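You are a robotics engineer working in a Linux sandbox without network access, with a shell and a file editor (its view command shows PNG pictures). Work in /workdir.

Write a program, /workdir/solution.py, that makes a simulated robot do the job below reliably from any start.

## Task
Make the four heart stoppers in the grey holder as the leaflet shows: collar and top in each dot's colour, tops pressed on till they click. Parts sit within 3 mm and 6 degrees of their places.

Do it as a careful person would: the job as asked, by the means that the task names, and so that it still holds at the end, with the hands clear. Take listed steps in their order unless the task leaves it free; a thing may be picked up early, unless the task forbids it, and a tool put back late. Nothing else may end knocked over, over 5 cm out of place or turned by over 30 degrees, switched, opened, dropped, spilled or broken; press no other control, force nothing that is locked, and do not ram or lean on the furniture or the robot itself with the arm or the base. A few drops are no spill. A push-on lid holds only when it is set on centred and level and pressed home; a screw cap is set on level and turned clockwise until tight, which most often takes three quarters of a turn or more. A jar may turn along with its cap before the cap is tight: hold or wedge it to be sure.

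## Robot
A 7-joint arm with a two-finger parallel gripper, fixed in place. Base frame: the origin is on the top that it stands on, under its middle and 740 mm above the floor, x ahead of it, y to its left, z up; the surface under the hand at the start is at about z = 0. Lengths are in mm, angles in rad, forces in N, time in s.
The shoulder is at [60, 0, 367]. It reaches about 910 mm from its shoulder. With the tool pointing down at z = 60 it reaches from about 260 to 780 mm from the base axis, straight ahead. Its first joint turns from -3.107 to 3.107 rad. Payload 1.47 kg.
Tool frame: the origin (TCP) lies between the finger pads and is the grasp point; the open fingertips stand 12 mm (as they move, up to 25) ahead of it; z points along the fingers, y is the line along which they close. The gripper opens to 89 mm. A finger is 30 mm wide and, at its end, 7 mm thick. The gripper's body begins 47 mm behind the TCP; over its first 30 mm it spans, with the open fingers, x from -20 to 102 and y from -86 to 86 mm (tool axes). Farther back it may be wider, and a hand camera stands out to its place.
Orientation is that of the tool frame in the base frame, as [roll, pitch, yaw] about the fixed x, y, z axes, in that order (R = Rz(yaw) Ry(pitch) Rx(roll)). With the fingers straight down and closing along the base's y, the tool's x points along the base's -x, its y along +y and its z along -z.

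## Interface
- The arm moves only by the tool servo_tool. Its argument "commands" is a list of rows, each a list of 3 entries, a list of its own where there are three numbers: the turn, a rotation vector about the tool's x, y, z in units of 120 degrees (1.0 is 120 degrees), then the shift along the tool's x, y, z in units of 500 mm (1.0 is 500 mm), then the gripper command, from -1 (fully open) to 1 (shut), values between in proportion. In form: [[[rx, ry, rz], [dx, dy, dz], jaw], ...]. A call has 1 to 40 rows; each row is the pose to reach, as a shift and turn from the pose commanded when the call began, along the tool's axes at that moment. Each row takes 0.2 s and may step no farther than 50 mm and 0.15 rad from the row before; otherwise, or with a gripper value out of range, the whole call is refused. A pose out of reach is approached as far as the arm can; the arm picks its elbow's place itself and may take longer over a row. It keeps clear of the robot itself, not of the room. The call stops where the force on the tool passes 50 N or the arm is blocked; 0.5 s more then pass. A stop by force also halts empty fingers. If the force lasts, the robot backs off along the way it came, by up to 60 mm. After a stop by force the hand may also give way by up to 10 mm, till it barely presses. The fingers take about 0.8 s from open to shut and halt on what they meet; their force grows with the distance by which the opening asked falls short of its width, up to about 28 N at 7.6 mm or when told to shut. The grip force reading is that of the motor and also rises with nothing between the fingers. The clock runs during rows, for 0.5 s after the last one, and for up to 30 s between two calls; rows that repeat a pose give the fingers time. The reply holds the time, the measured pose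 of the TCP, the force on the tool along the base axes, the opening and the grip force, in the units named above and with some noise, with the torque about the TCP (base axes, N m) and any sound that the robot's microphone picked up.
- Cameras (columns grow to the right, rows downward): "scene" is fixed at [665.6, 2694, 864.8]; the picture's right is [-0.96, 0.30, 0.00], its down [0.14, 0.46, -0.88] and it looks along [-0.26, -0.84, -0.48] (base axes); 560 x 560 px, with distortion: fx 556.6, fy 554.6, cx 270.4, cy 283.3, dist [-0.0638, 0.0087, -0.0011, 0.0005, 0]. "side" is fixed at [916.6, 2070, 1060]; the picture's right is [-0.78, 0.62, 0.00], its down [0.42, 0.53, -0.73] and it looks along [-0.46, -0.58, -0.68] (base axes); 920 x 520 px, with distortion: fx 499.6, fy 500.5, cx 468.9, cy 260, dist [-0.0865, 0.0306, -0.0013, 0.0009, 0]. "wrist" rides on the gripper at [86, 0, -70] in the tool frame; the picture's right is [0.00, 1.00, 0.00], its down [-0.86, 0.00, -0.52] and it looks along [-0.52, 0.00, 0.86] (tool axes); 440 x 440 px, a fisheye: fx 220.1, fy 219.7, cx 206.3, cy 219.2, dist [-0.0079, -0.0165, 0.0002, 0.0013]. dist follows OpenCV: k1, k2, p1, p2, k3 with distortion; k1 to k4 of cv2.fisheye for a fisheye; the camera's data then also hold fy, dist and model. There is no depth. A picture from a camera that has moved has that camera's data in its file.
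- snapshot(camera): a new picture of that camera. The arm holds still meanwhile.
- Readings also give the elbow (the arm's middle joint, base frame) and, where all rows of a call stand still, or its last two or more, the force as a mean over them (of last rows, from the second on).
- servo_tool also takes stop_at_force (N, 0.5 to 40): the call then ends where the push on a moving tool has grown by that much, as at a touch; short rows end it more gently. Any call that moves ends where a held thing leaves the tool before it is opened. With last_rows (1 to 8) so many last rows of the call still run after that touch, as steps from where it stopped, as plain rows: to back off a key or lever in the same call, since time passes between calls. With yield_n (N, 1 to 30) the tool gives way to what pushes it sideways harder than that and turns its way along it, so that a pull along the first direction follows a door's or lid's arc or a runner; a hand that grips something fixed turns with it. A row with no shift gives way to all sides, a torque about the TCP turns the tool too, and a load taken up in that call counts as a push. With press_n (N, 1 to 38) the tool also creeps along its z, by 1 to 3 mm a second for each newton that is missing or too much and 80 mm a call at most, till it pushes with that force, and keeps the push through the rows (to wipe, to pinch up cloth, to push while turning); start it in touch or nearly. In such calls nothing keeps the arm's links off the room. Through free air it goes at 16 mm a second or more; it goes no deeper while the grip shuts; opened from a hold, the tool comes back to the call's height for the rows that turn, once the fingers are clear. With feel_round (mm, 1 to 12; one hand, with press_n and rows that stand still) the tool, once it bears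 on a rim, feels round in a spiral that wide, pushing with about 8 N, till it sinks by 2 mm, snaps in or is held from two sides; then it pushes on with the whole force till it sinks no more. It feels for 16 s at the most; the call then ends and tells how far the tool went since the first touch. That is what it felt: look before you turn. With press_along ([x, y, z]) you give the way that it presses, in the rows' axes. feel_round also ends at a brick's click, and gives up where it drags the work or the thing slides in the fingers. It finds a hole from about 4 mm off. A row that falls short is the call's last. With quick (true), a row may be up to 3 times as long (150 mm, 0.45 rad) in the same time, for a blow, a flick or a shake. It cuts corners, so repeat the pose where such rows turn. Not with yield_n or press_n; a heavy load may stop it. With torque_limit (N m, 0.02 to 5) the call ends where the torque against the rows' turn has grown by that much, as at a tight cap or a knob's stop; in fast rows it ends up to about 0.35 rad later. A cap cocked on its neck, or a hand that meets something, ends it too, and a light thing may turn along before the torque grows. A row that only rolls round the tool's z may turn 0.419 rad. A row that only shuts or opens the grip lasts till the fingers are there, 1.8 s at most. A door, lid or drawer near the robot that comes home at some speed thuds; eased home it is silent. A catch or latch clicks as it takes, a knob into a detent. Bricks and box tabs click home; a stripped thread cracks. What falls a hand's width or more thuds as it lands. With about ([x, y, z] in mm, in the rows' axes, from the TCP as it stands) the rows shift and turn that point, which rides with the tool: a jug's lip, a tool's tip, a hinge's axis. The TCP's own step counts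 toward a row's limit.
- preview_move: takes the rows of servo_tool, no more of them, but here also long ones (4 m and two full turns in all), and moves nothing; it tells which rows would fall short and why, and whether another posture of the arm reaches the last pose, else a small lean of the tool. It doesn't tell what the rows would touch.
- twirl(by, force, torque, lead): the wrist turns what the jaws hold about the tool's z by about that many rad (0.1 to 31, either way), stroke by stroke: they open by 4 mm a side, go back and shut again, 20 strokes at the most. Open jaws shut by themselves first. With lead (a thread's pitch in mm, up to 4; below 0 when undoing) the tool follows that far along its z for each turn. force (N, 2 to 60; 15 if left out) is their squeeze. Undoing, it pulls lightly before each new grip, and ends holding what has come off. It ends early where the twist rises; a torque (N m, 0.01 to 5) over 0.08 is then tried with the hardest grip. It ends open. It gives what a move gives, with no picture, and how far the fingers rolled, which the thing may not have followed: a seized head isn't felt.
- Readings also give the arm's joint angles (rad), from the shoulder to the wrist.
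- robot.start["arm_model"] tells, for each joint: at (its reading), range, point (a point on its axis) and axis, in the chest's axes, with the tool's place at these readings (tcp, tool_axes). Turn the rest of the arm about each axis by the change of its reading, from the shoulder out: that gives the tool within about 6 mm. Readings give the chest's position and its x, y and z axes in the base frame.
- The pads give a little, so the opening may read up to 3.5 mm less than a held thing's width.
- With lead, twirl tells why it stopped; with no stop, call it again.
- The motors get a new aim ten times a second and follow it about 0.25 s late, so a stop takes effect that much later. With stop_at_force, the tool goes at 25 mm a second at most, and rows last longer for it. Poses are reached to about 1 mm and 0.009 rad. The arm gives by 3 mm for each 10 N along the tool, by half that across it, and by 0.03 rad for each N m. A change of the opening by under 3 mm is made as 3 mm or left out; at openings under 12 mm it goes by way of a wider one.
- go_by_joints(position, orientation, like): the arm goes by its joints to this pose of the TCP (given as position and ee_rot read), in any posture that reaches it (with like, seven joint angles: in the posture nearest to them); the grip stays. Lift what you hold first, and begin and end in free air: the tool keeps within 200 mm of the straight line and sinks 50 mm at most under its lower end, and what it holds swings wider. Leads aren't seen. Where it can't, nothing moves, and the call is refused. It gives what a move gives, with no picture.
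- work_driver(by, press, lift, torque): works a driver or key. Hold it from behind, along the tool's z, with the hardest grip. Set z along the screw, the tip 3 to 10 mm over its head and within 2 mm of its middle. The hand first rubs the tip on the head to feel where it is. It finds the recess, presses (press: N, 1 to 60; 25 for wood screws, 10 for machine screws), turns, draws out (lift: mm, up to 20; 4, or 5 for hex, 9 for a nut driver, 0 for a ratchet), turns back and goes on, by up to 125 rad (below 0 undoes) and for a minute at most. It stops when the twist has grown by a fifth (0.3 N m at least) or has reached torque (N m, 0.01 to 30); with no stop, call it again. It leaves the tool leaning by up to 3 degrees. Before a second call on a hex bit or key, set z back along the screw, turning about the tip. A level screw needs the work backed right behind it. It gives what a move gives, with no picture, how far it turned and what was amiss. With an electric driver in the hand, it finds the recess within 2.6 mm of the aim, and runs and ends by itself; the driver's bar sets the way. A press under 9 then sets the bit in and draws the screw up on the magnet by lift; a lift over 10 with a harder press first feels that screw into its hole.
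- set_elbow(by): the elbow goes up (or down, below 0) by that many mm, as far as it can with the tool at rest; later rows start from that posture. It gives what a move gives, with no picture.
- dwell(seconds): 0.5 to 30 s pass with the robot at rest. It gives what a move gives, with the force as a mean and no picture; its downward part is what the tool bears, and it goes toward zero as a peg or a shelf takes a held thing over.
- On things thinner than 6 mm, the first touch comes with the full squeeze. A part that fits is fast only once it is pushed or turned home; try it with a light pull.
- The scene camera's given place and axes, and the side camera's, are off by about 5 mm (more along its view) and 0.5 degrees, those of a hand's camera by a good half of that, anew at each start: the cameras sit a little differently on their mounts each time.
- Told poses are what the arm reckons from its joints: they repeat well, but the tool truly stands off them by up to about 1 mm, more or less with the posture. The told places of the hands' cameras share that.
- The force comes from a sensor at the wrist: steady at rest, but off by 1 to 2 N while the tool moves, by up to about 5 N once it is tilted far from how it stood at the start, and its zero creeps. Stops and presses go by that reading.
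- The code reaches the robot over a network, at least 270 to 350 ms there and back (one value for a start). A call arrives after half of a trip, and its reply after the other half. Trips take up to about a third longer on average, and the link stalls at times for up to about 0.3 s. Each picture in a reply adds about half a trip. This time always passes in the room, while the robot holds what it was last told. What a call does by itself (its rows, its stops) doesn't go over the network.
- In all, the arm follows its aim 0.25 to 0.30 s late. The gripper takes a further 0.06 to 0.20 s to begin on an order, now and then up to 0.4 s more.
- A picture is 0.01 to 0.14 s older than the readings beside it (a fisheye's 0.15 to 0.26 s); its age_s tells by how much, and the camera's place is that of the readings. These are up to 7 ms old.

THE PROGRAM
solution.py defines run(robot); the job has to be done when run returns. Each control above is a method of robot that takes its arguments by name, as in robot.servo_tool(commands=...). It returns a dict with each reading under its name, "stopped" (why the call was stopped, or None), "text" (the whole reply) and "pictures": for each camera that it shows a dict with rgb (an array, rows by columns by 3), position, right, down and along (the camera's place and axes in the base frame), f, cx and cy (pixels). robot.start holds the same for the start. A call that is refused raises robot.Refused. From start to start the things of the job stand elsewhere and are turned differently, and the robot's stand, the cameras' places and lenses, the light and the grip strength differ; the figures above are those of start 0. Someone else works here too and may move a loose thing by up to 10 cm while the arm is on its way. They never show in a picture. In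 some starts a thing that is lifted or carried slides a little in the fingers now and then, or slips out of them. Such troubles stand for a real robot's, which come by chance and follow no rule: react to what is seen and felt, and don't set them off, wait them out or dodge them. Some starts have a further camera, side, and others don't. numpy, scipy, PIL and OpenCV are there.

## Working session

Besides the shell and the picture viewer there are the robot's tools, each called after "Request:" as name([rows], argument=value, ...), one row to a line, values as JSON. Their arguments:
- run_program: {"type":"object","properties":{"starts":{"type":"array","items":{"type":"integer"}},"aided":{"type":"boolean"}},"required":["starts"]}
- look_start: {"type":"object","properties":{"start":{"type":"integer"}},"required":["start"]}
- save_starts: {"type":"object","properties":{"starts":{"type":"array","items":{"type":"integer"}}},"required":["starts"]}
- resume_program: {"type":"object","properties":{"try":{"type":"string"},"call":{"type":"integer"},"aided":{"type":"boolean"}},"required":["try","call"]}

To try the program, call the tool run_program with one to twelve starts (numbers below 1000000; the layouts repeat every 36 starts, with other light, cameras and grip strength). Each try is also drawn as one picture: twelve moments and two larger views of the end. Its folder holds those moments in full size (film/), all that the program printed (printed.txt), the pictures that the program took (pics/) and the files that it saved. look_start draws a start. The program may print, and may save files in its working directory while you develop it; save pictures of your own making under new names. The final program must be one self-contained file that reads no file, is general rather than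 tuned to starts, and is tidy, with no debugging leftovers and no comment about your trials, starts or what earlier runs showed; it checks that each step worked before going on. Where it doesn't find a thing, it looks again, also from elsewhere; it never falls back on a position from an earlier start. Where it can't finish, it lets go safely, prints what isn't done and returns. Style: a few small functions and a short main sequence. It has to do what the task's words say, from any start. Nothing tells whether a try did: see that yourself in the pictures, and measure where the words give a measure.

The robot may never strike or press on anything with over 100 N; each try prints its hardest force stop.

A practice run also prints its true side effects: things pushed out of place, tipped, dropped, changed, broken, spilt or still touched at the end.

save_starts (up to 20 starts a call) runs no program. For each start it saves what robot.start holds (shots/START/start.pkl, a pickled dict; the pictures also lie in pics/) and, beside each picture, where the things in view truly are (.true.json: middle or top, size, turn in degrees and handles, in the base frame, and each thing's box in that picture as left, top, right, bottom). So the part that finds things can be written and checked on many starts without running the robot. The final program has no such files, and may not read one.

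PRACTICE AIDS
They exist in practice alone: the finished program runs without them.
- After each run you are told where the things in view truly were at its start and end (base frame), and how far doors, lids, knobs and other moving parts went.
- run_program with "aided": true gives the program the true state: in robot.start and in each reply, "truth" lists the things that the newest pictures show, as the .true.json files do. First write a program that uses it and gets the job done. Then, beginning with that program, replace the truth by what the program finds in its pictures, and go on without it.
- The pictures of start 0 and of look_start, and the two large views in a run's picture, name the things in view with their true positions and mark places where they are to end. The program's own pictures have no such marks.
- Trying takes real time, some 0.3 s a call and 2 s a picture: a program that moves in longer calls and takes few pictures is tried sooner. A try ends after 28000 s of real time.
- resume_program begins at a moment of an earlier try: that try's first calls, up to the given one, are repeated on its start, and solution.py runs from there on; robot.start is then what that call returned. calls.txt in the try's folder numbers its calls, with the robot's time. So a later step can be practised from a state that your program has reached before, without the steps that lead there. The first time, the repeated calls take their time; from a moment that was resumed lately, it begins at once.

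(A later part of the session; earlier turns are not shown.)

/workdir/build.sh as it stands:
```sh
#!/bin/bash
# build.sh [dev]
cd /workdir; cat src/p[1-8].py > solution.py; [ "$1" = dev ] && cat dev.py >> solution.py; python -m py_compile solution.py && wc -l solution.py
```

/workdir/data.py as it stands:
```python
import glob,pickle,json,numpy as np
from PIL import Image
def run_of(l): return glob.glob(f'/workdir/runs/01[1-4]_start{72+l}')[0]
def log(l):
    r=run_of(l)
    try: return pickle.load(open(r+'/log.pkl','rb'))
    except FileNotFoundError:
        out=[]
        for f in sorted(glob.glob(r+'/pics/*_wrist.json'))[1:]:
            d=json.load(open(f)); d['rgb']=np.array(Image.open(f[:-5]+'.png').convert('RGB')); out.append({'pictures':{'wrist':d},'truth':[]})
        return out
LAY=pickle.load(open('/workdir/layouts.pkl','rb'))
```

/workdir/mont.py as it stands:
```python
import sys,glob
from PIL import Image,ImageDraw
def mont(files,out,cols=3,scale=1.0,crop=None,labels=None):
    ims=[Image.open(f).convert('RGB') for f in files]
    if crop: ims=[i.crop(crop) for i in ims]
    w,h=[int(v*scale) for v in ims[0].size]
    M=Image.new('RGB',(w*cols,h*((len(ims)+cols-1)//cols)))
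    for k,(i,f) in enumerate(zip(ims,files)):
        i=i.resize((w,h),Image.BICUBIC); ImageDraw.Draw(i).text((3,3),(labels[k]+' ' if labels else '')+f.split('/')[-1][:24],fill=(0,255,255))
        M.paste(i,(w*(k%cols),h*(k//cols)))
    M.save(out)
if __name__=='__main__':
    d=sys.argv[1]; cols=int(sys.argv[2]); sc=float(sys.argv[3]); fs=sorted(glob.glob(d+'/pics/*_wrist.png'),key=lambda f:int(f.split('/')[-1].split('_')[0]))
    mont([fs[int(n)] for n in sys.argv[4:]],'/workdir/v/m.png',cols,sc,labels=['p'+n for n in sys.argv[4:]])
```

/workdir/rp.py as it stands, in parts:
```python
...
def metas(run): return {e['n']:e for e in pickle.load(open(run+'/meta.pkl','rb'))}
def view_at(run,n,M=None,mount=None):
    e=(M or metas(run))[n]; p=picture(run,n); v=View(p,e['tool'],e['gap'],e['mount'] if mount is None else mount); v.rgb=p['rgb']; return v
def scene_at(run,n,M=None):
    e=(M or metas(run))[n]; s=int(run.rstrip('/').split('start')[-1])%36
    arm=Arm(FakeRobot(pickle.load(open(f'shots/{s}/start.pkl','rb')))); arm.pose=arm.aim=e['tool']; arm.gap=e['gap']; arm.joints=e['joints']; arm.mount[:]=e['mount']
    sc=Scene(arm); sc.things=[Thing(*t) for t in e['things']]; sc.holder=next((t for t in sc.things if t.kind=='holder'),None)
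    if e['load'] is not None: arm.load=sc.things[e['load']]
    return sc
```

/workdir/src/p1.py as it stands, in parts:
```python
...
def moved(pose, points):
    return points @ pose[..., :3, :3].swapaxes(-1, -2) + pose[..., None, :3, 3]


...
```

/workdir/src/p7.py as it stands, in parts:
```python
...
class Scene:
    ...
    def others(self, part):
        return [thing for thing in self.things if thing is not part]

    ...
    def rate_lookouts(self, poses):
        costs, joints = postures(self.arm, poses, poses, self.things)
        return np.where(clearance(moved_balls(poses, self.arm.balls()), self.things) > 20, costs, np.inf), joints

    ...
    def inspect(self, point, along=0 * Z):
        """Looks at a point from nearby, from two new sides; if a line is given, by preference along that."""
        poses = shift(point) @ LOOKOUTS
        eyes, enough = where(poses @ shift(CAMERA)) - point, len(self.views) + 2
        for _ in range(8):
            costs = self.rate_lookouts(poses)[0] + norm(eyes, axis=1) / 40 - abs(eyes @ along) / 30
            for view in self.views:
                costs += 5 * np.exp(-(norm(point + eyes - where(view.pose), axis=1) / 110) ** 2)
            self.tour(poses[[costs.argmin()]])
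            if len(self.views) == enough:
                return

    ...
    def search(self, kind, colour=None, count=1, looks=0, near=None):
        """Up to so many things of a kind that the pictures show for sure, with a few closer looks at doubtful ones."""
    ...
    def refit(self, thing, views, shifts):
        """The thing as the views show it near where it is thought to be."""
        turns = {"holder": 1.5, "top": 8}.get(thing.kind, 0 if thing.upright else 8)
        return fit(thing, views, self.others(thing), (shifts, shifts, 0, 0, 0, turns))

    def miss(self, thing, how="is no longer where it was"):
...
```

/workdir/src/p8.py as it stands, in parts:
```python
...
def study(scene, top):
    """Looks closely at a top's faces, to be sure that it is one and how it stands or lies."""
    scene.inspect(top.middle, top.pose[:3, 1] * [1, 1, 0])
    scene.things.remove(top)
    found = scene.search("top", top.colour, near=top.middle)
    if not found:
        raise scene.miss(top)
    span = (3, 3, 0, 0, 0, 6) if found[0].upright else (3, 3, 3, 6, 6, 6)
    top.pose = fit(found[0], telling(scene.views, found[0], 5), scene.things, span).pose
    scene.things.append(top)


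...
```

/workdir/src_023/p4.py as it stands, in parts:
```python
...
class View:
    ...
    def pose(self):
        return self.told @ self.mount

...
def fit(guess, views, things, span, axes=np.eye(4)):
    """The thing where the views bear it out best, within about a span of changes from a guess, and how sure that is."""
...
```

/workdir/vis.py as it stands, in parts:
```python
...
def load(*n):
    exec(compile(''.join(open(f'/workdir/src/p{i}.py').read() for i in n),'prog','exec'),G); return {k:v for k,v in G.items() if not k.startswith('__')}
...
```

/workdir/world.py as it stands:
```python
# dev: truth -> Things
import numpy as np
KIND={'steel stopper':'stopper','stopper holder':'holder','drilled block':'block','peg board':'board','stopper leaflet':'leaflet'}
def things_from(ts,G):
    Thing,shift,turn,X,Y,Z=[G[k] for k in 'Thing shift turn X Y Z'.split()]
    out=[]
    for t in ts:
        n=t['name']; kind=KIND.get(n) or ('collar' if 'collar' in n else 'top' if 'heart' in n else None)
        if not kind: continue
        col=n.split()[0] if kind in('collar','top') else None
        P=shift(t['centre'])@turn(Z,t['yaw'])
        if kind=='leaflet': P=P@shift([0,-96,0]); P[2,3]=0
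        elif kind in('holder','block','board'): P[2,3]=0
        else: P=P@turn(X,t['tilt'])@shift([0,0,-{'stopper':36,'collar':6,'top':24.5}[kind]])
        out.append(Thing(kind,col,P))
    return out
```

```bash
cd /workdir && for s in 7 112 117 111; do echo "== $s"; grep -v "sits\|find collar\|find block\|find board\|find holder\|find leaflet\|survey done" runs/025_start$s/log.txt | cut -c1-210 | grep -B5 "SETBACK\|TRUTH moved.*\(board\|block\|holder\|leaflet\)" | head -44; done
```

```text
== 7
[320s p41]   refit holder [ 456.6 -281.9   20. ] lean 0 sure 0.46/925 ERR [ 0.6 -0.9  0. ] tilt 0 dyaw -0 by [ 0.6 -0.8  0. ]
[323s p42]   load stopper [ 424.9 -287.2  111.7] lean 0 sure 0.58/678 ERR [-0.1 -0.2  0.7] tilt 0 dyaw 59 by [0. 0. 0.]
[323s p42]   refit holder [ 456.2 -281.6   20. ] lean 0 sure 0.47/1099 ERR [ 0.2 -0.6  0. ] tilt 0 dyaw 0 by [-0.4  0.3  0. ]
[335s p42]   threaded 0.2 [-0.1  0.1]
[340s p43]   refit stopper [ 424.5 -288.5   42. ] lean 0 sure 0.23/140 ERR [-0.5 -2.5  0. ] tilt 0 dyaw -16 by [-0.6 -1.9  0. ]
[340s p43] SETBACK the stopper is no longer where it was
--
[593s p72]   refit holder [ 456.5 -281.3   20. ] lean 0 sure 0.43/1191 ERR [ 0.5 -0.3  0. ] tilt 0 dyaw -0 by [ 0.4 -0.4  0. ]
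[596s p73]   load stopper [ 363.5 -283.3  112. ] lean 0 sure 0.64/867 ERR [-0.5 -1.3 -5. ] tilt 1 dyaw -44 by [ 0.1  0.  -0.2]
[596s p73]   refit holder [ 456.1 -281.4   20. ] lean 0 sure 0.43/1195 ERR [ 0.1 -0.4  0. ] tilt 0 dyaw 0 by [-0.4 -0.1  0. ]
[608s p73]   threaded 0.8 [-0.5 -0.6]
[612s p74]   refit stopper [ 363.2 -282.5   42. ] lean 0 sure 0.29/169 ERR [0.2 1.5 0. ] tilt 0 dyaw 58 by [0.3 1.8 0. ]
[612s p74] SETBACK the stopper is no longer where it was
== 112
[352s p46]   refit yellow top [285.8 176.8  10.9] lean 91 sure 0.97/350 ERR [-0.2  0.8  0.9] tilt 93 dyaw 1 by [ 0.2 -0.2  0. ]
[352s p46]   refit yellow top [285.5 176.9  10.9] lean 91 sure 1.00/1177 ERR [-0.5  0.9  0.9] tilt 93 dyaw 0 by [-0.2  0.2  0. ]
[362s p46]   gap 49.7
[366s p46] SET DOWN [ 27.5 512.   11.3] lean 93 tool tilt 10
[366s p47]   refit yellow collar [ 46.8 380.    6. ] lean 0 sure 0.05/104 ERR [-1.2 -4.   0. ] tilt 0 dyaw -48 by [-1.3 -4.2  0. ]
[366s p47] SETBACK the yellow collar is no longer where it was
--
[541s p69]   study red top [348.7   3.7  10.3] lean 92 sure 0.91/578 ERR [-0.3 -0.3  0.3] tilt 93 dyaw 1
[541s p69] PICK red top [348.7   3.7  10.3] cost 5.8 width 48/66 tilt 32 [ 0.4 -0.1  0.1  2.9 -1.   0.6 -0.7]
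[555s p70]   refit red top [348.5   4.5  10.3] lean 92 sure 0.91/269 ERR [-0.5  0.5  0.3] tilt 93 dyaw 1 by [-0.2  0.8  0. ]
[555s p70]   refit red top [348.7   3.9  10.3] lean 92 sure 0.92/849 ERR [-0.3 -0.1  0.3] tilt 93 dyaw 1 by [ 0.2 -0.6  0. ]
[559s p71]   refit red top [350.4  12.3  10.3] lean 92 sure 0.09/345 ERR [-8.6 77.3  0.3] tilt 93 dyaw 7 by [1.7 8.4 0. ]
[559s p71] SETBACK the red top is no longer where it was
== 117
[333s p39]   refit stopper [ 273.7 -212.8   42. ] lean 0 sure 0.89/224 ERR [ 1.7  0.2 -0. ] tilt 0 dyaw -80 by [0.4 0.3 0. ]
[333s p39] PICK stopper [ 644.9 -199.1   41. ] cost 2.7 width 26/44 tilt 10 [-0.4  0.8 -0.   1.4  0.2  1.   1.1]
[342s p40]   refit stopper [ 644.8 -199.    36. ] lean 0 sure 0.61/236 ERR [0.8 1.  0. ] tilt 0 dyaw 60 by [-0.1  0.1  0. ]
[347s p41]   refit stopper [ 644.8 -199.    36. ] lean 0 sure 0.64/310 ERR [0.8 1.  0. ] tilt 0 dyaw 60 by [-0.  0.  0.]
[356s p41]     servo_tool call 124 [645.2, -207.4, 118.3] F [0.4, -1.3, -0.4] gap 0.0 stopped in row 7: the held thing left the tool; the commanded pose is  []
[356s p41] SETBACK the stopper left the fingers
--
[601s p72] PICK yellow top [ 120.  -243.7   18.4] cost 10.9 width 49/67 tilt 26 [-1.1  0.   0.2  2.7 -0.5  0.8 -0.4]
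[614s p73]   refit yellow top [ 123.8 -244.3   18.4] lean 90 sure 0.60/299 ERR [0.8 1.7 0.4] tilt 77 dyaw 6 by [ 3.8 -0.6  0. ]
[614s p73]   refit yellow top [ 120.4 -243.8   18.4] lean 90 sure 0.60/704 ERR [-2.6  2.2  0.4] tilt 77 dyaw 21 by [-3.4  0.5  0. ]
[618s p74]   refit yellow top [ 128.4 -243.9   18.4] lean 90 sure 0.46/391 ERR [5.4 2.1 0.4] tilt 77 dyaw 4 by [ 8.  -0.1  0. ]
[618s p74]   refit yellow top [ 119.9 -243.9   18.4] lean 90 sure 0.56/1084 ERR [-3.1  2.1  0.4] tilt 77 dyaw 17 by [-8.5 -0.   0. ]
[630s p74] SETBACK the yellow top could not be gripped
== 111
[569s p63]   refit yellow top [ 402.6 -193.3   24.5] lean 0 sure 0.65/222 ERR [-1.4 -1.3 -0.5] tilt 0 dyaw 0 by [-0.   0.1  0. ]
[569s p63] PICK red collar [123.7 512.4   6. ] cost 2.0 width 30/48 tilt 10 [ 1.5  0.6  0.   1.8 -0.   0.9 -0.1]
[583s p64]   refit red collar [123.9 512.7   6. ] lean 0 sure 1.00/152 ERR [-0.1  1.7  0. ] tilt 0 dyaw -56 by [0.2 0.3 0. ]
[586s p65]   refit red collar [123.6 512.7   6. ] lean 0 sure 1.03/186 ERR [-0.4  1.7  0. ] tilt 0 dyaw -56 by [-0.4 -0.   0. ]
[596s p65]     servo_tool call 229 [123.1, 527.8, 123.1] F [0.4, -0.1, 0.4] gap 0.0 stopped in row 11: the held thing left the tool; the commanded pose is []
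[596s p65] SETBACK the red collar left the fingers
--
[797s p91]   refit yellow collar [295.8 286.3  60. ] lean 0 sure 0.86/150 ERR [-0.2  0.3  0. ] tilt 0 dyaw 29 by [-1.1  0.5  0. ]
[797s p91] PICK teal collar [230.9 477.7   6. ] cost 1.2 width 30/48 tilt 0 [ 1.2  0.5  0.   2.1 -0.   0.6 -0.1]
[803s p92]   refit teal collar [230.3 477.    6. ] lean 0 sure 0.91/150 ERR [-0.7  0.   0. ] tilt 0 dyaw 27 by [-0.6 -0.7  0. ]
[808s p93]   refit teal collar [230.9 477.5   6. ] lean 0 sure 0.88/185 ERR [-0.1  0.5  0. ] tilt 0 dyaw 27 by [0.6 0.5 0. ]
[817s p93]     servo_tool call 313 [231.2, 477.2, 80.0] F [0.6, -0.3, 0.1] gap 0.0 stopped in row 7: the held thing left the tool; the commanded pose is  []
[817s p93] SETBACK the teal collar left the fingers
```

```bash
cd /workdir && grep -n "yellow top\|top yellow" runs/025_start117/log.txt | cut -c1-200 | head -20; python mont.py runs/025_start117 4 0.8 71 72 73 74
```

```text
16:[109s p20]   find top yellow ['[ 124.1 -245.6   16.8] l77 0.84']
82:[413s p57]   find top yellow ['[ 124.6 -245.    17.2] l80 0.79']
113:[601s p72]   find top yellow ['[ 120.  -243.6   18.4] l90 0.65']
114:[601s p72]   study yellow top [ 120.  -243.7   18.4] lean 90 sure 0.79/728 ERR [-3.   2.3  0.4] tilt 77 dyaw 22
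115:[601s p72] PICK yellow top [ 120.  -243.7   18.4] cost 10.9 width 49/67 tilt 26 [-1.1  0.   0.2  2.7 -0.5  0.8 -0.4]
116:[614s p73]   refit yellow top [ 123.8 -244.3   18.4] lean 90 sure 0.60/299 ERR [0.8 1.7 0.4] tilt 77 dyaw 6 by [ 3.8 -0.6  0. ]
117:[614s p73]   refit yellow top [ 120.4 -243.8   18.4] lean 90 sure 0.60/704 ERR [-2.6  2.2  0.4] tilt 77 dyaw 21 by [-3.4  0.5  0. ]
118:[618s p74]   refit yellow top [ 128.4 -243.9   18.4] lean 90 sure 0.46/391 ERR [5.4 2.1 0.4] tilt 77 dyaw 4 by [ 8.  -0.1  0. ]
119:[618s p74]   refit yellow top [ 119.9 -243.9   18.4] lean 90 sure 0.56/1084 ERR [-3.1  2.1  0.4] tilt 77 dyaw 17 by [-8.5 -0.   0. ]
120:[630s p74] SETBACK the yellow top could not be gripped
140:[723s p92]   find top yellow ['[ 123.6 -243.6   16.6] l79 0.86']
144:[747s p94]   find top yellow ['[ 123.5 -243.5   16.8] l79 0.87']
145:[747s p94]   study yellow top [ 123.5 -243.5   16.7] lean 80 sure 0.86/894 ERR [ 0.5  0.5 -1.3] tilt 77 dyaw 0
146:[747s p94] PICK yellow top [ 123.5 -243.5   16.7] cost 12.7 width 49/67 tilt 12 [-2.4 -0.1  0.9  2.8 -2.7 -0.2  1.7]
147:[766s p95]   refit yellow top [ 123.5 -243.6   16.7] lean 80 sure 0.90/272 ERR [ 0.5  0.4 -1.3] tilt 77 dyaw 3 by [-0.  -0.2  0. ]
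148:[766s p95]   refit yellow top [ 123.6 -243.4   16.7] lean 80 sure 0.92/930 ERR [ 0.6  0.6 -1.3] tilt 77 dyaw 2 by [0.1 0.2 0. ]
150:[770s p96]   refit yellow top [ 123.8 -243.5   16.7] lean 80 sure 1.00/280 ERR [ 0.8  0.5 -1.3] tilt 77 dyaw 2 by [ 0.3 -0.1  0. ]
151:[770s p96]   refit yellow top [ 123.7 -243.5   16.7] lean 80 sure 0.98/969 ERR [ 0.7  0.5 -1.3] tilt 77 dyaw 2 by [-0.1  0.1  0. ]
158:[805s p98]   refit yellow top [500.8 -33.   10. ] lean 93 sure 0.96/231 ERR [0.8 1.  0. ] tilt 93 dyaw -1 by [ 0.4 -0.6  0. ]
159:[805s p98]   refit yellow top [500.8 -33.1  10. ] lean 93 sure 0.96/231 ERR [0.8 0.9 0. ] tilt 93 dyaw -1 by [-0. -0.  0.]
```

View /workdir/v/m.png

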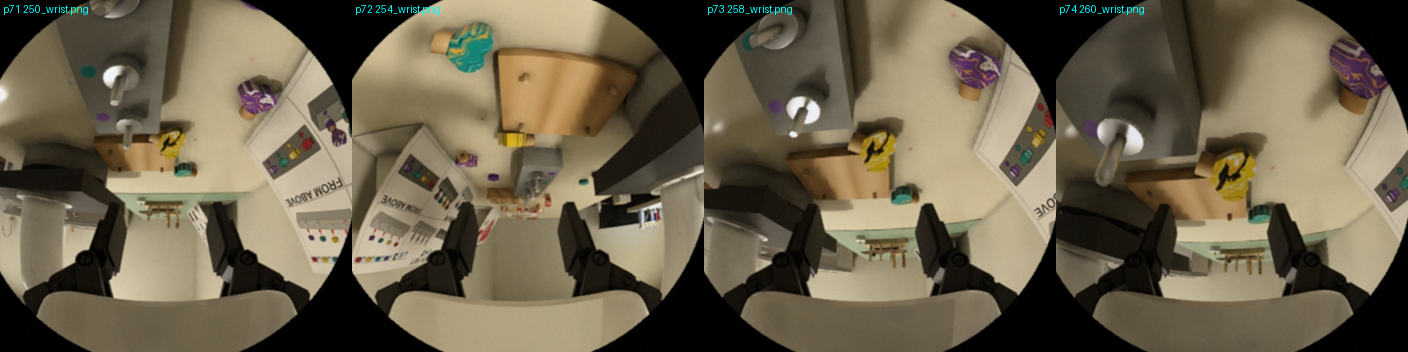

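```bash
cd /workdir && python - <<'E'
def sub(f, a, b):
    s = open(f).read(); assert s.count(a) == 1, (f, a, s.count(a)); open(f, "w").write(s.replace(a, b))
sub("src/p7.py", '''        for _ in range(8):
            costs = self.rate_lookouts(poses)[0] + norm(eyes, axis=1) / 40 - abs(eyes @ along) / 30
''', '''        distances = norm(eyes, axis=1)
        for _ in range(8):
            costs = self.rate_lookouts(poses)[0] + distances / 40 - 6 * abs(eyes @ along) / distances
''')
sub("src/p7.py", '''        return fit(thing, views, self.others(thing), (shifts, shifts, 0, 0, 0, turns))
''', '''        held = [self.arm.load] if self.arm.load else []
        return fit(thing, views, self.others(thing) + held, (shifts, shifts, 0, 0, 0, turns))
''')
sub("src/p8.py", '''    scene.inspect(top.middle, top.pose[:3, 1] * [1, 1, 0])
    scene.things.remove(top)
    found = scene.search("top", top.colour, near=top.middle)
''', '''    scene.inspect(top.middle, top.pose[:3, 1] * norm(top.pose[:2, 1]))
    scene.things.remove(top)
    found = scene.search("top", top.colour, looks=1, near=top.middle)
''')
E
cat > t54.py <<'E'
# holder refit with and without the load as occluder
from rp import *
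import sys
for run in sys.argv[1:]:
    M=metas(run); E=[]
    for n,e in M.items():
        if e['load'] is None: continue
        sc=scene_at(run,n,M); tr=[o for o in e['truth'] if o['name']=='stopper holder']
        if not tr or norm((sc.arm.load.middle-sc.holder.middle)[:2])>110: continue
        v=view_at(run,n,M); H=sc.holder
        a=fit(H,[v],sc.others(H),(3,3,0,0,0,1.5)); b=fit(H,[v],sc.others(H)+[sc.arm.load],(3,3,0,0,0,1.5))
        L=sc.arm.load.middle*[1,1,0]; at=lambda t:moved(t.pose@inv(H.pose),L[None])[0]-L
        E.append([*(a.middle-tr[0]['centre'])[:2],*(b.middle-tr[0]['centre'])[:2],*(at(a)-at(b))[:2],a.sureness,b.sureness])
    E=np.array(E); print(run,len(E),'std',E[:,:6].std(0),'max',abs(E[:,:6]-E[:,:6].mean(0)).max(0),'sure min',E[:,6:].min(0),E[:,6:].mean(0))
E
./par.sh t54.py runs/025_start{7,110,111,112,113,117}
```

```text
runs/025_start7 24 std [0.31 0.61 0.31 0.63 0.03 0.02] max [0.77 1.96 0.78 2.05 0.07 0.06] sure min [0.39 0.39] [0.48 0.48]
runs/025_start110 24 std [0.39 0.39 0.38 0.38 0.03 0.03] max [0.87 1.15 0.81 1.14 0.06 0.07] sure min [0.36 0.36] [0.48 0.48]
runs/025_start111 24 std [0.18 0.26 0.19 0.26 0.03 0.04] max [0.38 0.59 0.38 0.59 0.07 0.1 ] sure min [0.37 0.37] [0.45 0.45]
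runs/025_start112 24 std [0.25 0.15 0.25 0.16 0.03 0.04] max [0.57 0.29 0.64 0.31 0.06 0.14] sure min [0.38 0.38] [0.47 0.47]
runs/025_start113 24 std [0.3  0.29 0.3  0.28 0.04 0.02] max [0.78 0.81 0.78 0.74 0.11 0.06] sure min [0.4 0.4] [0.48 0.48]
runs/025_start117 24 std [0.17 0.39 0.17 0.39 0.03 0.04] max [0.29 0.78 0.32 0.79 0.07 0.07] sure min [0.37 0.37] [0.45 0.45]
```

```bash
cd /workdir && ./build.sh dev; export OMP_NUM_THREADS=1 OPENBLAS_NUM_THREADS=1; (python mock.py 9 > /tmp/m1.txt 2>&1 & python mock.py -e 10 > /tmp/m2.txt 2>&1; wait); cat /tmp/m1.txt /tmp/m2.txt; df -h /workdir | tail -1; du -sh runs
```

```text
1471 solution.py
layout 9
   pick purple top [ 211. -350.   10.] cost 9.6 w49/67 tilt 3
All four heart stoppers are made.
   picks 17 calls 308 t 37
layout 10
   slip teal collar
Setback: the teal collar left the fingers
All four heart stoppers are made.
   picks 18 calls 323 t 50
/dev/vda        252G  3.8G   78G   5% /
2.2G	runs
```

Request:
run_program(starts=[108,118,119,122,125,126], aided=true)

```text
start 108: the program ran to its end; ended at 1211 s after 493 calls; force stops 0; side effects: none; picture: runs/026_start108/film.png
truly, at the start (base frame, mm): stopper holder middle [530.0, 169.0, 20.0], turned -132.0 degrees; steel stopper middle [394.0, 166.0, 36.0], turned -174.0 degrees; red collar middle [483.0, 356.0, 6.0], turned -20.0 degrees; steel stopper middle [453.0, 255.0, 36.0], turned 89.0 degrees; yellow collar middle [714.0, 167.0, 6.0], turned 172.0 degrees; steel stopper middle [633.0, 80.0, 36.0], turned 64.0 degrees; teal collar middle [651.0, 151.0, 6.0], turned -33.0 degrees; steel stopper middle [653.0, 358.0, 36.0], turned -47.0 degrees; purple collar middle [602.0, 441.0, 6.0], turned 143.0 degrees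; red heart top middle [557.0, 80.0, 10.0], turned 45.0 degrees; yellow heart top middle [403.0, -142.0, 10.0], turned 172.0 degrees; teal heart top middle [515.0, 30.0, 10.0], turned -69.0 degrees; purple heart top middle [303.0, -127.0, 10.0], turned 7.0 degrees; peg board middle [377.0, -2.0, 14.0], turned -135.0 degrees; stopper leaflet middle [799.0, 56.0, 133.0], turned -134.0 degrees
truly, at the end (base frame, mm): stopper holder middle [530.0, 169.0, 20.0], turned -132.0 degrees; steel stopper middle [597.0, 233.0, 42.0], turned -173.0 degrees; red collar middle [597.0, 232.0, 60.0], turned -48.0 degrees; steel stopper middle [513.0, 141.0, 42.0], turned 63.0 degrees; yellow collar middle [555.0, 187.0, 60.0], turned -156.0 degrees; steel stopper middle [471.0, 95.0, 42.0], turned 49.0 degrees; teal collar middle [513.0, 141.0, 60.0], turned -45.0 degrees; steel stopper middle [555.0, 187.0, 42.0], turned -61.0 degrees; purple collar middle [472.0, 95.0, 60.0], turned 115.0 degrees; red heart top middle [597.0, 233.0, 91.0], turned 48.0 degrees; yellow heart top middle [555.0, 187.0, 91.0], turned -132.0 degrees; teal heart top middle [513.0, 141.0, 91.0], turned 48.0 degrees; purple heart top middle [471.0, 95.0, 91.0], turned 47.0 degrees; peg board middle [377.0, -2.0, 14.0], turned -135.0 degrees
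Setback: the yellow collar could not be gripped
All four heart stoppers are made.
real 850 wait 438 cpu 225 pics 151 clock 1210.8 MB 367 leaflet still

start 118: the program ran to its end; ended at 1035 s after 416 calls; force stops 0; side effects: none; picture: runs/026_start118/film.png
truly, at the start (base frame, mm): stopper holder middle [469.0, 33.0, 20.0], turned 134.0 degrees; steel stopper middle [550.0, 174.0, 36.0], turned -134.0 degrees; red collar middle [646.0, 286.0, 6.0], turned -109.0 degrees; steel stopper middle [586.0, 48.0, 36.0], turned 48.0 degrees; yellow collar middle [637.0, 25.0, 6.0], turned -53.0 degrees; steel stopper middle [598.0, 256.0, 36.0], turned 38.0 degrees; teal collar middle [759.0, 242.0, 6.0], turned 120.0 degrees; steel stopper middle [505.0, 374.0, 36.0], turned -11.0 degrees; purple collar middle [529.0, 83.0, 6.0], turned 129.0 degrees; red heart top middle [339.0, -291.0, 10.0], turned -37.0 degrees; yellow heart top middle [310.0, -53.0, 26.0], turned 12.0 degrees; teal heart top middle [464.0, -80.0, 10.0], turned -107.0 degrees; purple heart top middle [441.0, 183.0, 10.0], turned -93.0 degrees; stopper leaflet middle [656.0, -158.0, 133.0], turned -137.0 degrees; peg board middle [272.0, -19.0, 14.0], turned -120.0 degrees; drilled block middle [677.0, 122.0, 19.0], turned -135.0 degrees
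truly, at the end (base frame, mm): stopper holder middle [469.0, 33.0, 20.0], turned 134.0 degrees; steel stopper middle [530.0, -37.0, 42.0], turned -135.0 degrees; red collar middle [530.0, -37.0, 60.0], turned -140.0 degrees; steel stopper middle [401.0, 96.0, 42.0], turned 47.0 degrees; yellow collar middle [486.0, 7.0, 60.0], turned -84.0 degrees; steel stopper middle [443.0, 52.0, 42.0], turned 6.0 degrees; teal collar middle [443.0, 52.0, 60.0], turned -16.0 degrees; steel stopper middle [486.0, 7.0, 42.0], turned -43.0 degrees; purple collar middle [401.0, 96.0, 60.0], turned 98.0 degrees; red heart top middle [530.0, -37.0, 91.0], turned -46.0 degrees; yellow heart top middle [486.0, 7.0, 91.0], turned -46.0 degrees; teal heart top middle [443.0, 52.0, 91.0], turned -46.0 degrees; purple heart top middle [401.0, 96.0, 91.0], turned 134.0 degrees; peg board middle [274.0, -21.0, 14.0], turned -119.0 degrees; stopper leaflet middle [656.0, -158.0, 133.0], turned -137.0 degrees; drilled block middle [677.0, 122.0, 19.0], turned -135.0 degrees
All four heart stoppers are made.
real 737 wait 398 cpu 163 pics 122 clock 1035.1 MB 425 leaflet still

start 119: the program ran to its end; ended at 1155 s after 458 calls; force stops 0; side effects: none; picture: runs/026_start119/film.png
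truly, at the start (base frame, mm): stopper holder middle [241.0, 299.0, 20.0], turned -84.0 degrees; steel stopper middle [209.0, 506.0, 36.0], turned -20.0 degrees; red collar middle [143.0, 319.0, 6.0], turned -78.0 degrees; steel stopper middle [364.0, 125.0, 36.0], turned -133.0 degrees; yellow collar middle [365.0, 626.0, 6.0], turned -90.0 degrees; steel stopper middle [122.0, 270.0, 36.0], turned 6.0 degrees; teal collar middle [342.0, 301.0, 6.0], turned 76.0 degrees; steel stopper middle [239.0, 663.0, 36.0], turned 40.0 degrees; purple collar middle [84.0, 479.0, 6.0], turned -93.0 degrees; red heart top middle [319.0, 127.0, 15.0], turned -77.0 degrees; yellow heart top middle [77.0, 347.0, 10.0], turned 172.0 degrees; teal heart top middle [255.0, 104.0, 26.0], turned -83.0 degrees; purple heart top middle [323.0, -32.0, 10.0], turned 156.0 degrees; peg board middle [232.0, 47.0, 14.0], turned -96.0 degrees
truly, at the end (base frame, mm): stopper holder middle [241.0, 299.0, 20.0], turned -84.0 degrees; steel stopper middle [245.0, 330.0, 42.0], turned -31.0 degrees; red collar middle [239.0, 392.0, 60.0], turned -102.0 degrees; steel stopper middle [238.0, 391.0, 42.0], turned -112.0 degrees; yellow collar middle [245.0, 330.0, 60.0], turned -99.0 degrees; steel stopper middle [250.0, 268.0, 42.0], turned -17.0 degrees; teal collar middle [250.0, 269.0, 60.0], turned 82.0 degrees; steel stopper middle [256.0, 207.0, 42.0], turned 105.0 degrees; purple collar middle [256.0, 207.0, 60.0], turned -132.0 degrees; red heart top middle [238.0, 391.0, 91.0], turned -84.0 degrees; yellow heart top middle [245.0, 330.0, 91.0], turned -84.0 degrees; teal heart top middle [250.0, 268.0, 91.0], turned -84.0 degrees; purple heart top middle [256.0, 207.0, 91.0], turned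 -84.0 degrees; stopper leaflet middle [525.0, 287.0, 133.0], turned -90.0 degrees; drilled block middle [343.0, 515.0, 19.0], turned -90.0 degrees; peg board middle [232.0, 47.0, 14.0], turned -96.0 degrees
All four heart stoppers are made.
real 774 wait 423 cpu 172 pics 135 clock 1154.7 MB 474 leaflet still

start 122: the program ran to its end; ended at 1018 s after 429 calls; force stops 0; side effects: none; picture: runs/026_start122/film.png
truly, at the start (base frame, mm): stopper holder middle [266.0, 272.0, 20.0], turned -93.0 degrees; steel stopper middle [381.0, 247.0, 36.0], turned -95.0 degrees; red collar middle [169.0, 266.0, 6.0], turned -172.0 degrees; steel stopper middle [206.0, 480.0, 36.0], turned -150.0 degrees; yellow collar middle [65.0, 369.0, 6.0], turned 84.0 degrees; steel stopper middle [104.0, 533.0, 36.0], turned -52.0 degrees; teal collar middle [28.0, 302.0, 6.0], turned 177.0 degrees; steel stopper middle [273.0, 607.0, 36.0], turned 20.0 degrees; purple collar middle [129.0, 468.0, 6.0], turned 107.0 degrees; red heart top middle [392.0, 0.0, 10.0], turned 0.0 degrees; yellow heart top middle [82.0, 251.0, 10.0], turned 1.0 degrees; teal heart top middle [243.0, -11.0, 26.0], turned -176.0 degrees; purple heart top middle [395.0, 163.0, 10.0], turned -115.0 degrees; drilled block middle [343.0, 465.0, 19.0], turned -90.0 degrees; stopper leaflet middle [532.0, 250.0, 133.0], turned -90.0 degrees
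truly, at the end (base frame, mm): stopper holder middle [266.0, 272.0, 20.0], turned -93.0 degrees; steel stopper middle [267.0, 178.0, 42.0], turned -112.0 degrees; red collar middle [275.0, 364.0, 60.0], turned -146.0 degrees; steel stopper middle [276.0, 364.0, 42.0], turned -153.0 degrees; yellow collar middle [273.0, 302.0, 60.0], turned 81.0 degrees; steel stopper middle [270.0, 240.0, 42.0], turned -99.0 degrees; teal collar middle [270.0, 240.0, 60.0], turned 129.0 degrees; steel stopper middle [273.0, 302.0, 42.0], turned -43.0 degrees; purple collar middle [267.0, 178.0, 60.0], turned 58.0 degrees; red heart top middle [276.0, 364.0, 91.0], turned -92.0 degrees; yellow heart top middle [273.0, 302.0, 91.0], turned 87.0 degrees; teal heart top middle [270.0, 240.0, 91.0], turned -93.0 degrees; purple heart top middle [267.0, 178.0, 91.0], turned -93.0 degrees; stopper leaflet middle [532.0, 250.0, 133.0], turned -90.0 degrees; drilled block middle [343.0, 465.0, 19.0], turned -90.0 degrees; peg board middle [206.0, -17.0, 14.0], turned -84.0 degrees
All four heart stoppers are made.
real 729 wait 387 cpu 172 pics 125 clock 1017.8 MB 359 leaflet still

start 125: the program ran to its end; ended at 1154 s after 487 calls; force stops 0; side effects: none; picture: runs/026_start125/film.png
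truly, at the start (base frame, mm): stopper holder middle [403.0, 128.0, 20.0], turned -153.0 degrees; steel stopper middle [224.0, 290.0, 36.0], turned 97.0 degrees; red collar middle [340.0, 223.0, 6.0], turned -79.0 degrees; steel stopper middle [429.0, 346.0, 36.0], turned 64.0 degrees; yellow collar middle [713.0, 410.0, 6.0], turned -35.0 degrees; steel stopper middle [657.0, 320.0, 36.0], turned 78.0 degrees; teal collar middle [373.0, 489.0, 6.0], turned 130.0 degrees; steel stopper middle [500.0, 438.0, 36.0], turned -8.0 degrees; purple collar middle [349.0, 337.0, 6.0], turned -152.0 degrees; red heart top middle [331.0, 244.0, 18.0], turned -162.0 degrees; yellow heart top middle [172.0, -123.0, 10.0], turned -11.0 degrees; teal heart top middle [262.0, -162.0, 10.0], turned 179.0 degrees; purple heart top middle [321.0, -116.0, 10.0], turned -178.0 degrees; drilled block middle [607.0, 263.0, 19.0], turned -135.0 degrees; stopper leaflet middle [605.0, 10.0, 133.0], turned -138.0 degrees; peg board middle [235.0, -2.0, 14.0], turned -135.0 degrees
truly, at the end (base frame, mm): stopper holder middle [403.0, 128.0, 20.0], turned -153.0 degrees; steel stopper middle [378.0, 107.0, 42.0], turned 64.0 degrees; red collar middle [489.0, 164.0, 60.0], turned -83.0 degrees; steel stopper middle [488.0, 164.0, 42.0], turned 52.0 degrees; yellow collar middle [433.0, 136.0, 60.0], turned 172.0 degrees; steel stopper middle [323.0, 79.0, 42.0], turned 2.0 degrees; teal collar middle [378.0, 108.0, 60.0], turned 83.0 degrees; steel stopper middle [433.0, 136.0, 42.0], turned -40.0 degrees; purple collar middle [323.0, 79.0, 60.0], turned 160.0 degrees; red heart top middle [488.0, 164.0, 91.0], turned -153.0 degrees; yellow heart top middle [433.0, 136.0, 91.0],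 turned 27.0 degrees; teal heart top middle [378.0, 107.0, 91.0], turned 27.0 degrees; purple heart top middle [323.0, 79.0, 91.0], turned -153.0 degrees; stopper leaflet middle [605.0, 10.0, 133.0], turned -138.0 degrees; peg board middle [235.0, -2.0, 14.0], turned -135.0 degrees; drilled block middle [607.0, 263.0, 19.0], turned -135.0 degrees
Setback: the yellow top could not be gripped
All four heart stoppers are made.
real 799 wait 423 cpu 207 pics 144 clock 1154.1 MB 349 leaflet still

start 126: the program ran to its end; ended at 1182 s after 442 calls; force stops 0; side effects: none; picture: runs/026_start126/film.png
truly, at the start (base frame, mm): stopper holder middle [433.0, -32.0, 20.0], turned -134.0 degrees; steel stopper middle [578.0, 206.0, 36.0], turned -43.0 degrees; red collar middle [517.0, 121.0, 6.0], turned 5.0 degrees; steel stopper middle [744.0, 151.0, 36.0], turned -147.0 degrees; yellow collar middle [365.0, 42.0, 6.0], turned -139.0 degrees; steel stopper middle [314.0, 64.0, 36.0], turned 112.0 degrees; teal collar middle [819.0, 47.0, 6.0], turned -161.0 degrees; steel stopper middle [623.0, -16.0, 36.0], turned 65.0 degrees; purple collar middle [401.0, 85.0, 6.0], turned 121.0 degrees; red heart top middle [410.0, -219.0, 10.0], turned -69.0 degrees; yellow heart top middle [192.0, -251.0, 21.0], turned -32.0 degrees; teal heart top middle [512.0, -57.0, 10.0], turned -141.0 degrees; purple heart top middle [266.0, 77.0, 10.0], turned 56.0 degrees; stopper leaflet middle [623.0, -199.0, 133.0], turned -135.0 degrees; drilled block middle [642.0, 86.0, 19.0], turned -135.0 degrees; peg board middle [209.0, -154.0, 14.0], turned -140.0 degrees
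truly, at the end (base frame, mm): stopper holder middle [433.0, -32.0, 20.0], turned -134.0 degrees; steel stopper middle [373.0, -103.0, 42.0], turned -76.0 degrees; red collar middle [502.0, 30.0, 60.0], turned -9.0 degrees; steel stopper middle [415.0, -59.0, 42.0], turned -177.0 degrees; yellow collar middle [459.0, -15.0, 60.0], turned -153.0 degrees; steel stopper middle [459.0, -15.0, 42.0], turned 99.0 degrees; teal collar middle [416.0, -59.0, 60.0], turned 49.0 degrees; steel stopper middle [502.0, 30.0, 42.0], turned 52.0 degrees; purple collar middle [373.0, -103.0, 60.0], turned 76.0 degrees; red heart top middle [502.0, 30.0, 91.0], turned 46.0 degrees; yellow heart top middle [459.0, -15.0, 91.0], turned 45.0 degrees; teal heart top middle [415.0, -59.0, 91.0], turned -135.0 degrees; purple heart top middle [373.0, -103.0, 91.0], turned 46.0 degrees; stopper leaflet middle [623.0, -199.0, 133.0], turned -135.0 degrees; peg board middle [209.0, -154.0, 14.0], turned -140.0 degrees; drilled block middle [642.0, 86.0, 19.0], turned -135.0 degrees
All four heart stoppers are made.
real 894 wait 418 cpu 283 pics 130 clock 1182.1 MB 482 leaflet still
```

```bash
cd /workdir; for s in 108 125 118; do echo "== $s"; grep -v "sits\|find collar\|find block\|find board\|find holder\|find leaflet\|survey done" runs/026_start$s/log.txt | cut -c1-210 | grep -B8 "SETBACK\|TRUTH moved.*\(board\|block\|holder\|leaflet\)" | head -30; done
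```

```text
== 108
[674s p81]   load red collar [598.2 233.5 119.2] lean 0 sure 1.19/418 ERR [ 0.2 -0.5  0.2] tilt 0 dyaw 20 by [-0.   0.  -1.2]
[674s p81]   refit holder [530.8 167.9  20. ] lean 0 sure 0.43/690 ERR [ 0.8 -1.1  0. ] tilt 0 dyaw -0 by [-0.2 -1.4  0. ]
[683s p81]     servo_tool call 268 [598.2, 232.3, 80.0] F [-0.1, 0.0, 0.6] gap 30.0 stopped in row 30: t []
[683s p81]   threaded 0.3 [ 0.4 -0.1]
[688s p82]   refit red collar [599.3 232.4  60. ] lean 0 sure 0.91/154 ERR [ 1.3 -0.6  0. ] tilt 0 dyaw -85 by [ 1.3 -0.1  0. ]
[688s p82] PICK yellow collar [715.6 166.6   6. ] cost 1.7 width 30/48 tilt 0 [ 0.2  1.   0.   1.2 -0.   1.  -0. ]
[693s p83]   refit yellow collar [714.6 166.3   6. ] lean 0 sure 0.86/152 ERR [ 0.6 -0.7  0. ] tilt 0 dyaw 8 by [-0.9 -0.3  0. ]
[697s p84]   refit yellow collar [714.6 166.4   6. ] lean 0 sure 0.72/188 ERR [ 0.6 -0.6  0. ] tilt 0 dyaw 8 by [-0.   0.1  0. ]
[710s p84] SETBACK the yellow collar could not be gripped
== 125
[360s p46]   refit red top [181.7 417.6  24.5] lean 0 sure 0.75/171 ERR [-0.3 -0.4 -0.5] tilt 0 dyaw -0 by [0. 0. 0.]
[369s p48]   find top yellow ['[ 172.4 -122.8   11.4] l95 0.85']
[369s p48]   study yellow top [ 172.4 -122.8   11.4] lean 96 sure 0.78/569 ERR [0.4 0.2 1.4] tilt 93 dyaw -1
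[369s p48] PICK yellow top [ 172.4 -122.8   11.4] cost 6.9 width 48/66 tilt 36 [-1.1  0.1 -0.1  2.6  0.3  1.   0.3]
[377s p49]   refit yellow top [ 172.6 -124.2   11.4] lean 96 sure 0.61/256 ERR [ 0.6 -1.2  1.4] tilt 93 dyaw 2 by [ 0.1 -1.4  0. ]
[377s p49]   refit yellow top [ 172.4 -122.9   11.4] lean 96 sure 0.79/766 ERR [0.4 0.1 1.4] tilt 93 dyaw -1 by [-0.1  1.3  0. ]
[381s p50]   refit yellow top [ 172.7 -123.6   11.4] lean 96 sure 0.59/312 ERR [ 0.7 -0.6  1.4] tilt 93 dyaw 3 by [ 0.2 -0.7  0. ]
[381s p50]   refit yellow top [ 172.5 -123.1   11.4] lean 96 sure 0.76/1076 ERR [ 0.5 -0.1  1.4] tilt 93 dyaw 0 by [-0.2  0.5  0. ]
[387s p50] SETBACK the yellow top could not be gripped
== 118
[325s p44]   refit yellow top [310.2 -52.4  26.3] lean 93 sure 0.72/1069 ERR [0.2 0.6 0.3] tilt 93 dyaw -1 by [-0.5  0.3  0. ]
[337s p44]   gap 47.5
[343s p44] SET DOWN [564. 224.   0.] lean 0 tool tilt 50
[343s p45]   refit holder [468.8  34.1  20. ] lean 0 sure 0.49/826 ERR [-0.2  1.1  0. ] tilt 0 dyaw -0 by [-0.4  0.9  0. ]
[353s p45]     servo_tool call 138 [554.7, 241.6, 40.8] F [0.4, -0.2, 0.5] gap 47.5 stopped in row 19: t []
[358s p46]   refit yellow top [563.5 224.3  24.5] lean 0 sure 0.73/209 ERR [-0.5  1.3 -0.5] tilt 0 dyaw 1 by [-1.2  0.1  0. ]
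[358s p46]   refit yellow top [563.5 224.3  24.5] lean 0 sure 0.73/209 ERR [-0.5  1.3 -0.5] tilt 0 dyaw 1 by [0. 0. 0.]
[358s p46]   refit red collar [647.2 287.3   6. ] lean 0 sure 0.22/12 ERR [1.2 1.3 0. ] tilt 0 dyaw -71 by [1.9 1.4 0. ]
[361s p47]    TRUTH moved peg board [272.0, -19.0, 14.0] -> [274.0, -21.0, 14.0] 0
```

```bash
cd /workdir && cat > pth.py <<'E'
import pickle,sys
P=pickle.load(open(sys.argv[1]+'/path.pkl','rb'))
for p in P:
    if float(sys.argv[2])<=p[2]<=float(sys.argv[3]): print(p[0],p[1][:5],p[2],p[3],'F',p[5],'gap',p[6],p[4])
E
python pth.py runs/026_start108 692 714; echo; python pth.py runs/026_start125 376 392; echo; python pth.py runs/026_start118 320 340; grep "PICK yellow top" runs/026_start118/log.txt; grep -A3 "^\[710s" runs/026_start108/log.txt | cut -c1-200;  grep  "yellow collar" runs/026_start108/log.txt | cut -c1-200; python mont.py runs/026_start108 3 1 83 84 85
```

```text
273 go_by 692.9 [716.2, 166.8, 122.4] F [0.5, -0.7, 0.3] gap 48.0 [0.255, 0.97, -0.009, 1.169, 0.005, 1.004, -0.021]
275 servo 696.6 [714.4, 166.4, 77.9] F [0.2, 0.1, 0.3] gap 48.0 [0.255, 1.044, -0.009, 1.171, 0.009, 0.929, -0.014]
277 servo 702.1 [714.6, 166.5, 27.7] F [0.2, -0.1, 0.3] gap 48.0 [0.253, 1.154, -0.007, 1.124, 0.007, 0.867, -0.012]
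278 servo 704.1 [714.6, 166.6, 27.9] F [0.1, -0.2, 0.5] gap 0.0 [0.253, 1.152, -0.007, 1.124, 0.007, 0.867, -0.012]
279 servo 706.2 [714.6, 166.6, 27.9] F [0.2, -0.2, 0.4] gap 47.6 [0.253, 1.154, -0.007, 1.124, 0.007, 0.867, -0.012]
280 servo 709.5 [714.2, 166.1, 122.9] F [-0.1, 0.0, 0.1] gap 47.6 [0.253, 0.962, -0.005, 1.187, 0.005, 0.997, -0.012]
281 servo 710.7 [714.9, 165.6, 140.1] F [0.1, -0.1, -0.2] gap 47.6 [0.251, 0.935, -0.005, 1.18, 0.003, 1.028, -0.012]
282 servo 712.8 [714.8, 165.7, 139.8] F [0.0, 0.0, -0.1] gap 0.0 [0.251, 0.937, -0.005, 1.18, 0.003, 1.028, -0.012]

153 go_by 376.8 [166.5, -189.8, 124.2] F [-0.7, 0.4, 0.4] gap 65.6 [-1.175, 0.101, -0.084, 2.641, 0.272, 1.009, 0.333]
155 servo 381.1 [168.4, -163.6, 79.7] F [-0.3, 0.2, 0.5] gap 65.6 [-1.148, 0.216, -0.054, 2.71, 0.358, 0.827, 0.278]
157 servo 383.3 [169.0, -161.9, 76.0] F [-0.7, 0.2, 0.7] gap 65.6 [-1.147, 0.227, -0.051, 2.712, 0.367, 0.815, 0.272]
158 servo 386.6 [165.5, -208.1, 171.6] F [-0.7, 0.2, 0.4] gap 65.6 [-1.164, -0.005, -0.124, 2.571, 0.22, 1.178, 0.374]
159 servo 387.9 [166.1, -208.2, 187.5] F [-0.8, 0.1, 0.2] gap 65.6 [-1.162, -0.045, -0.127, 2.557, 0.209, 1.234, 0.382]
160 servo 390.1 [166.1, -208.2, 187.3] F [-0.6, 0.2, 0.0] gap 0.0 [-1.162, -0.044, -0.127, 2.557, 0.209, 1.234, 0.382]

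126 go_by 320.7 [321.6, -115.6, 140.1] F [0.7, 0.2, 0.3] gap 65.5 [-0.646, 0.246, -0.08, 2.414, 0.482, 1.166, 0.283]
128 servo 325.1 [317.1, -88.5, 95.1] F [0.6, 0.1, 0.2] gap 65.5 [-0.618, 0.34, -0.044, 2.473, 0.565, 1.018, 0.227]
130 servo 331.1 [313.7, -68.1, 44.9] F [0.3, 0.2, 0.4] gap 65.5 [-0.606, 0.487, 0.002, 2.482, 0.672, 0.874, 0.147]
131 servo 333.0 [313.5, -68.0, 45.7] F [-0.2, 0.4, 0.2] gap 47.5 [-0.606, 0.485, 0.002, 2.482, 0.672, 0.878, 0.148]
132 servo 336.6 [322.1, -115.5, 140.5] F [0.6, 0.7, -0.3] gap 47.5 [-0.635, 0.244, -0.094, 2.416, 0.49, 1.168, 0.286]
133 go_by 339.2 [423.5, -57.1, 147.1] F [0.3, 0.0, 0.0] gap 47.5 [-0.026, 0.375, -0.073, 2.108, -0.084, 1.194, 1.333]
[303s p42] PICK yellow top [310.1 -52.7  26.3] cost 4.8 width 48/66 tilt 43 [-0.7  0.2 -0.1  2.4  0.5  1.2  0.3]
[792s p92] PICK yellow top [563.8 223.7  24.5] cost 0.9 width 18/36 tilt 0 [ 0.4  0.5  0.   1.9 -0.   0.7 -0. ]
[710s p84] SETBACK the yellow collar could not be gripped
[713s p84] SURVEY collar
[734s p91]   find holder None ['[530.5 168.4  20. ] l0 0.44']
[734s p91]   find leaflet None ['[731.9 121.    0. ] l0 0.39']
[688s p82] PICK yellow collar [715.6 166.6   6. ] cost 1.7 width 30/48 tilt 0 [ 0.2  1.   0.   1.2 -0.   1.  -0. ]
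[693s p83]   refit yellow collar [714.6 166.3   6. ] lean 0 sure 0.86/152 ERR [ 0.6 -0.7  0. ] tilt 0 dyaw 8 by [-0.9 -0.3  0. ]
[697s p84]   refit yellow collar [714.6 166.4   6. ] lean 0 sure 0.72/188 ERR [ 0.6 -0.6  0. ] tilt 0 dyaw 8 by [-0.   0.1  0. ]
[710s p84] SETBACK the yellow collar could not be gripped
[756s p95]   sits yellow collar 1 False yellow collar [558.1 186.4  54.5] lean 0 sure 0.19/624 ERR [-108.9  -32.6   48.5] tilt 0 dyaw 58 by [ 2.4 -0.5 -5.5]
[824s p104] PICK yellow collar [667.9 218.4   6. ] cost 3.9 width 30/40 tilt 0 [ 0.4  0.8 -0.   1.4  0.   0.9  1.1]
[845s p105]   refit yellow collar [666.6 219.3   6. ] lean 0 sure 0.96/153 ERR [-0.4  0.3  0. ] tilt 0 dyaw 10 by [-1.3  0.9  0. ]
[848s p106]   refit yellow collar [667.1 218.6   6. ] lean 0 sure 0.93/190 ERR [ 0.1 -0.4  0. ] tilt 0 dyaw 10 by [ 0.5 -0.7  0. ]
[861s p107]   load yellow collar [555.2 187.4 154.2] lean 0 sure 1.13/456 ERR [-0.8 -0.6 -0.8] tilt 0 dyaw 10 by [0.  0.  1.1]
[864s p108]   load yellow collar [556.1 187.6 118.5] lean 0 sure 1.13/456 ERR [ 0.1 -0.4 -0.5] tilt 0 dyaw 10 by [-0.  -0.  -0.5]
[879s p109]   refit yellow collar [556.1 187.   60. ] lean 0 sure 0.79/154 ERR [ 0.1 -1.   0. ] tilt 0 dyaw 25 by [0.4 0.1 0. ]
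```

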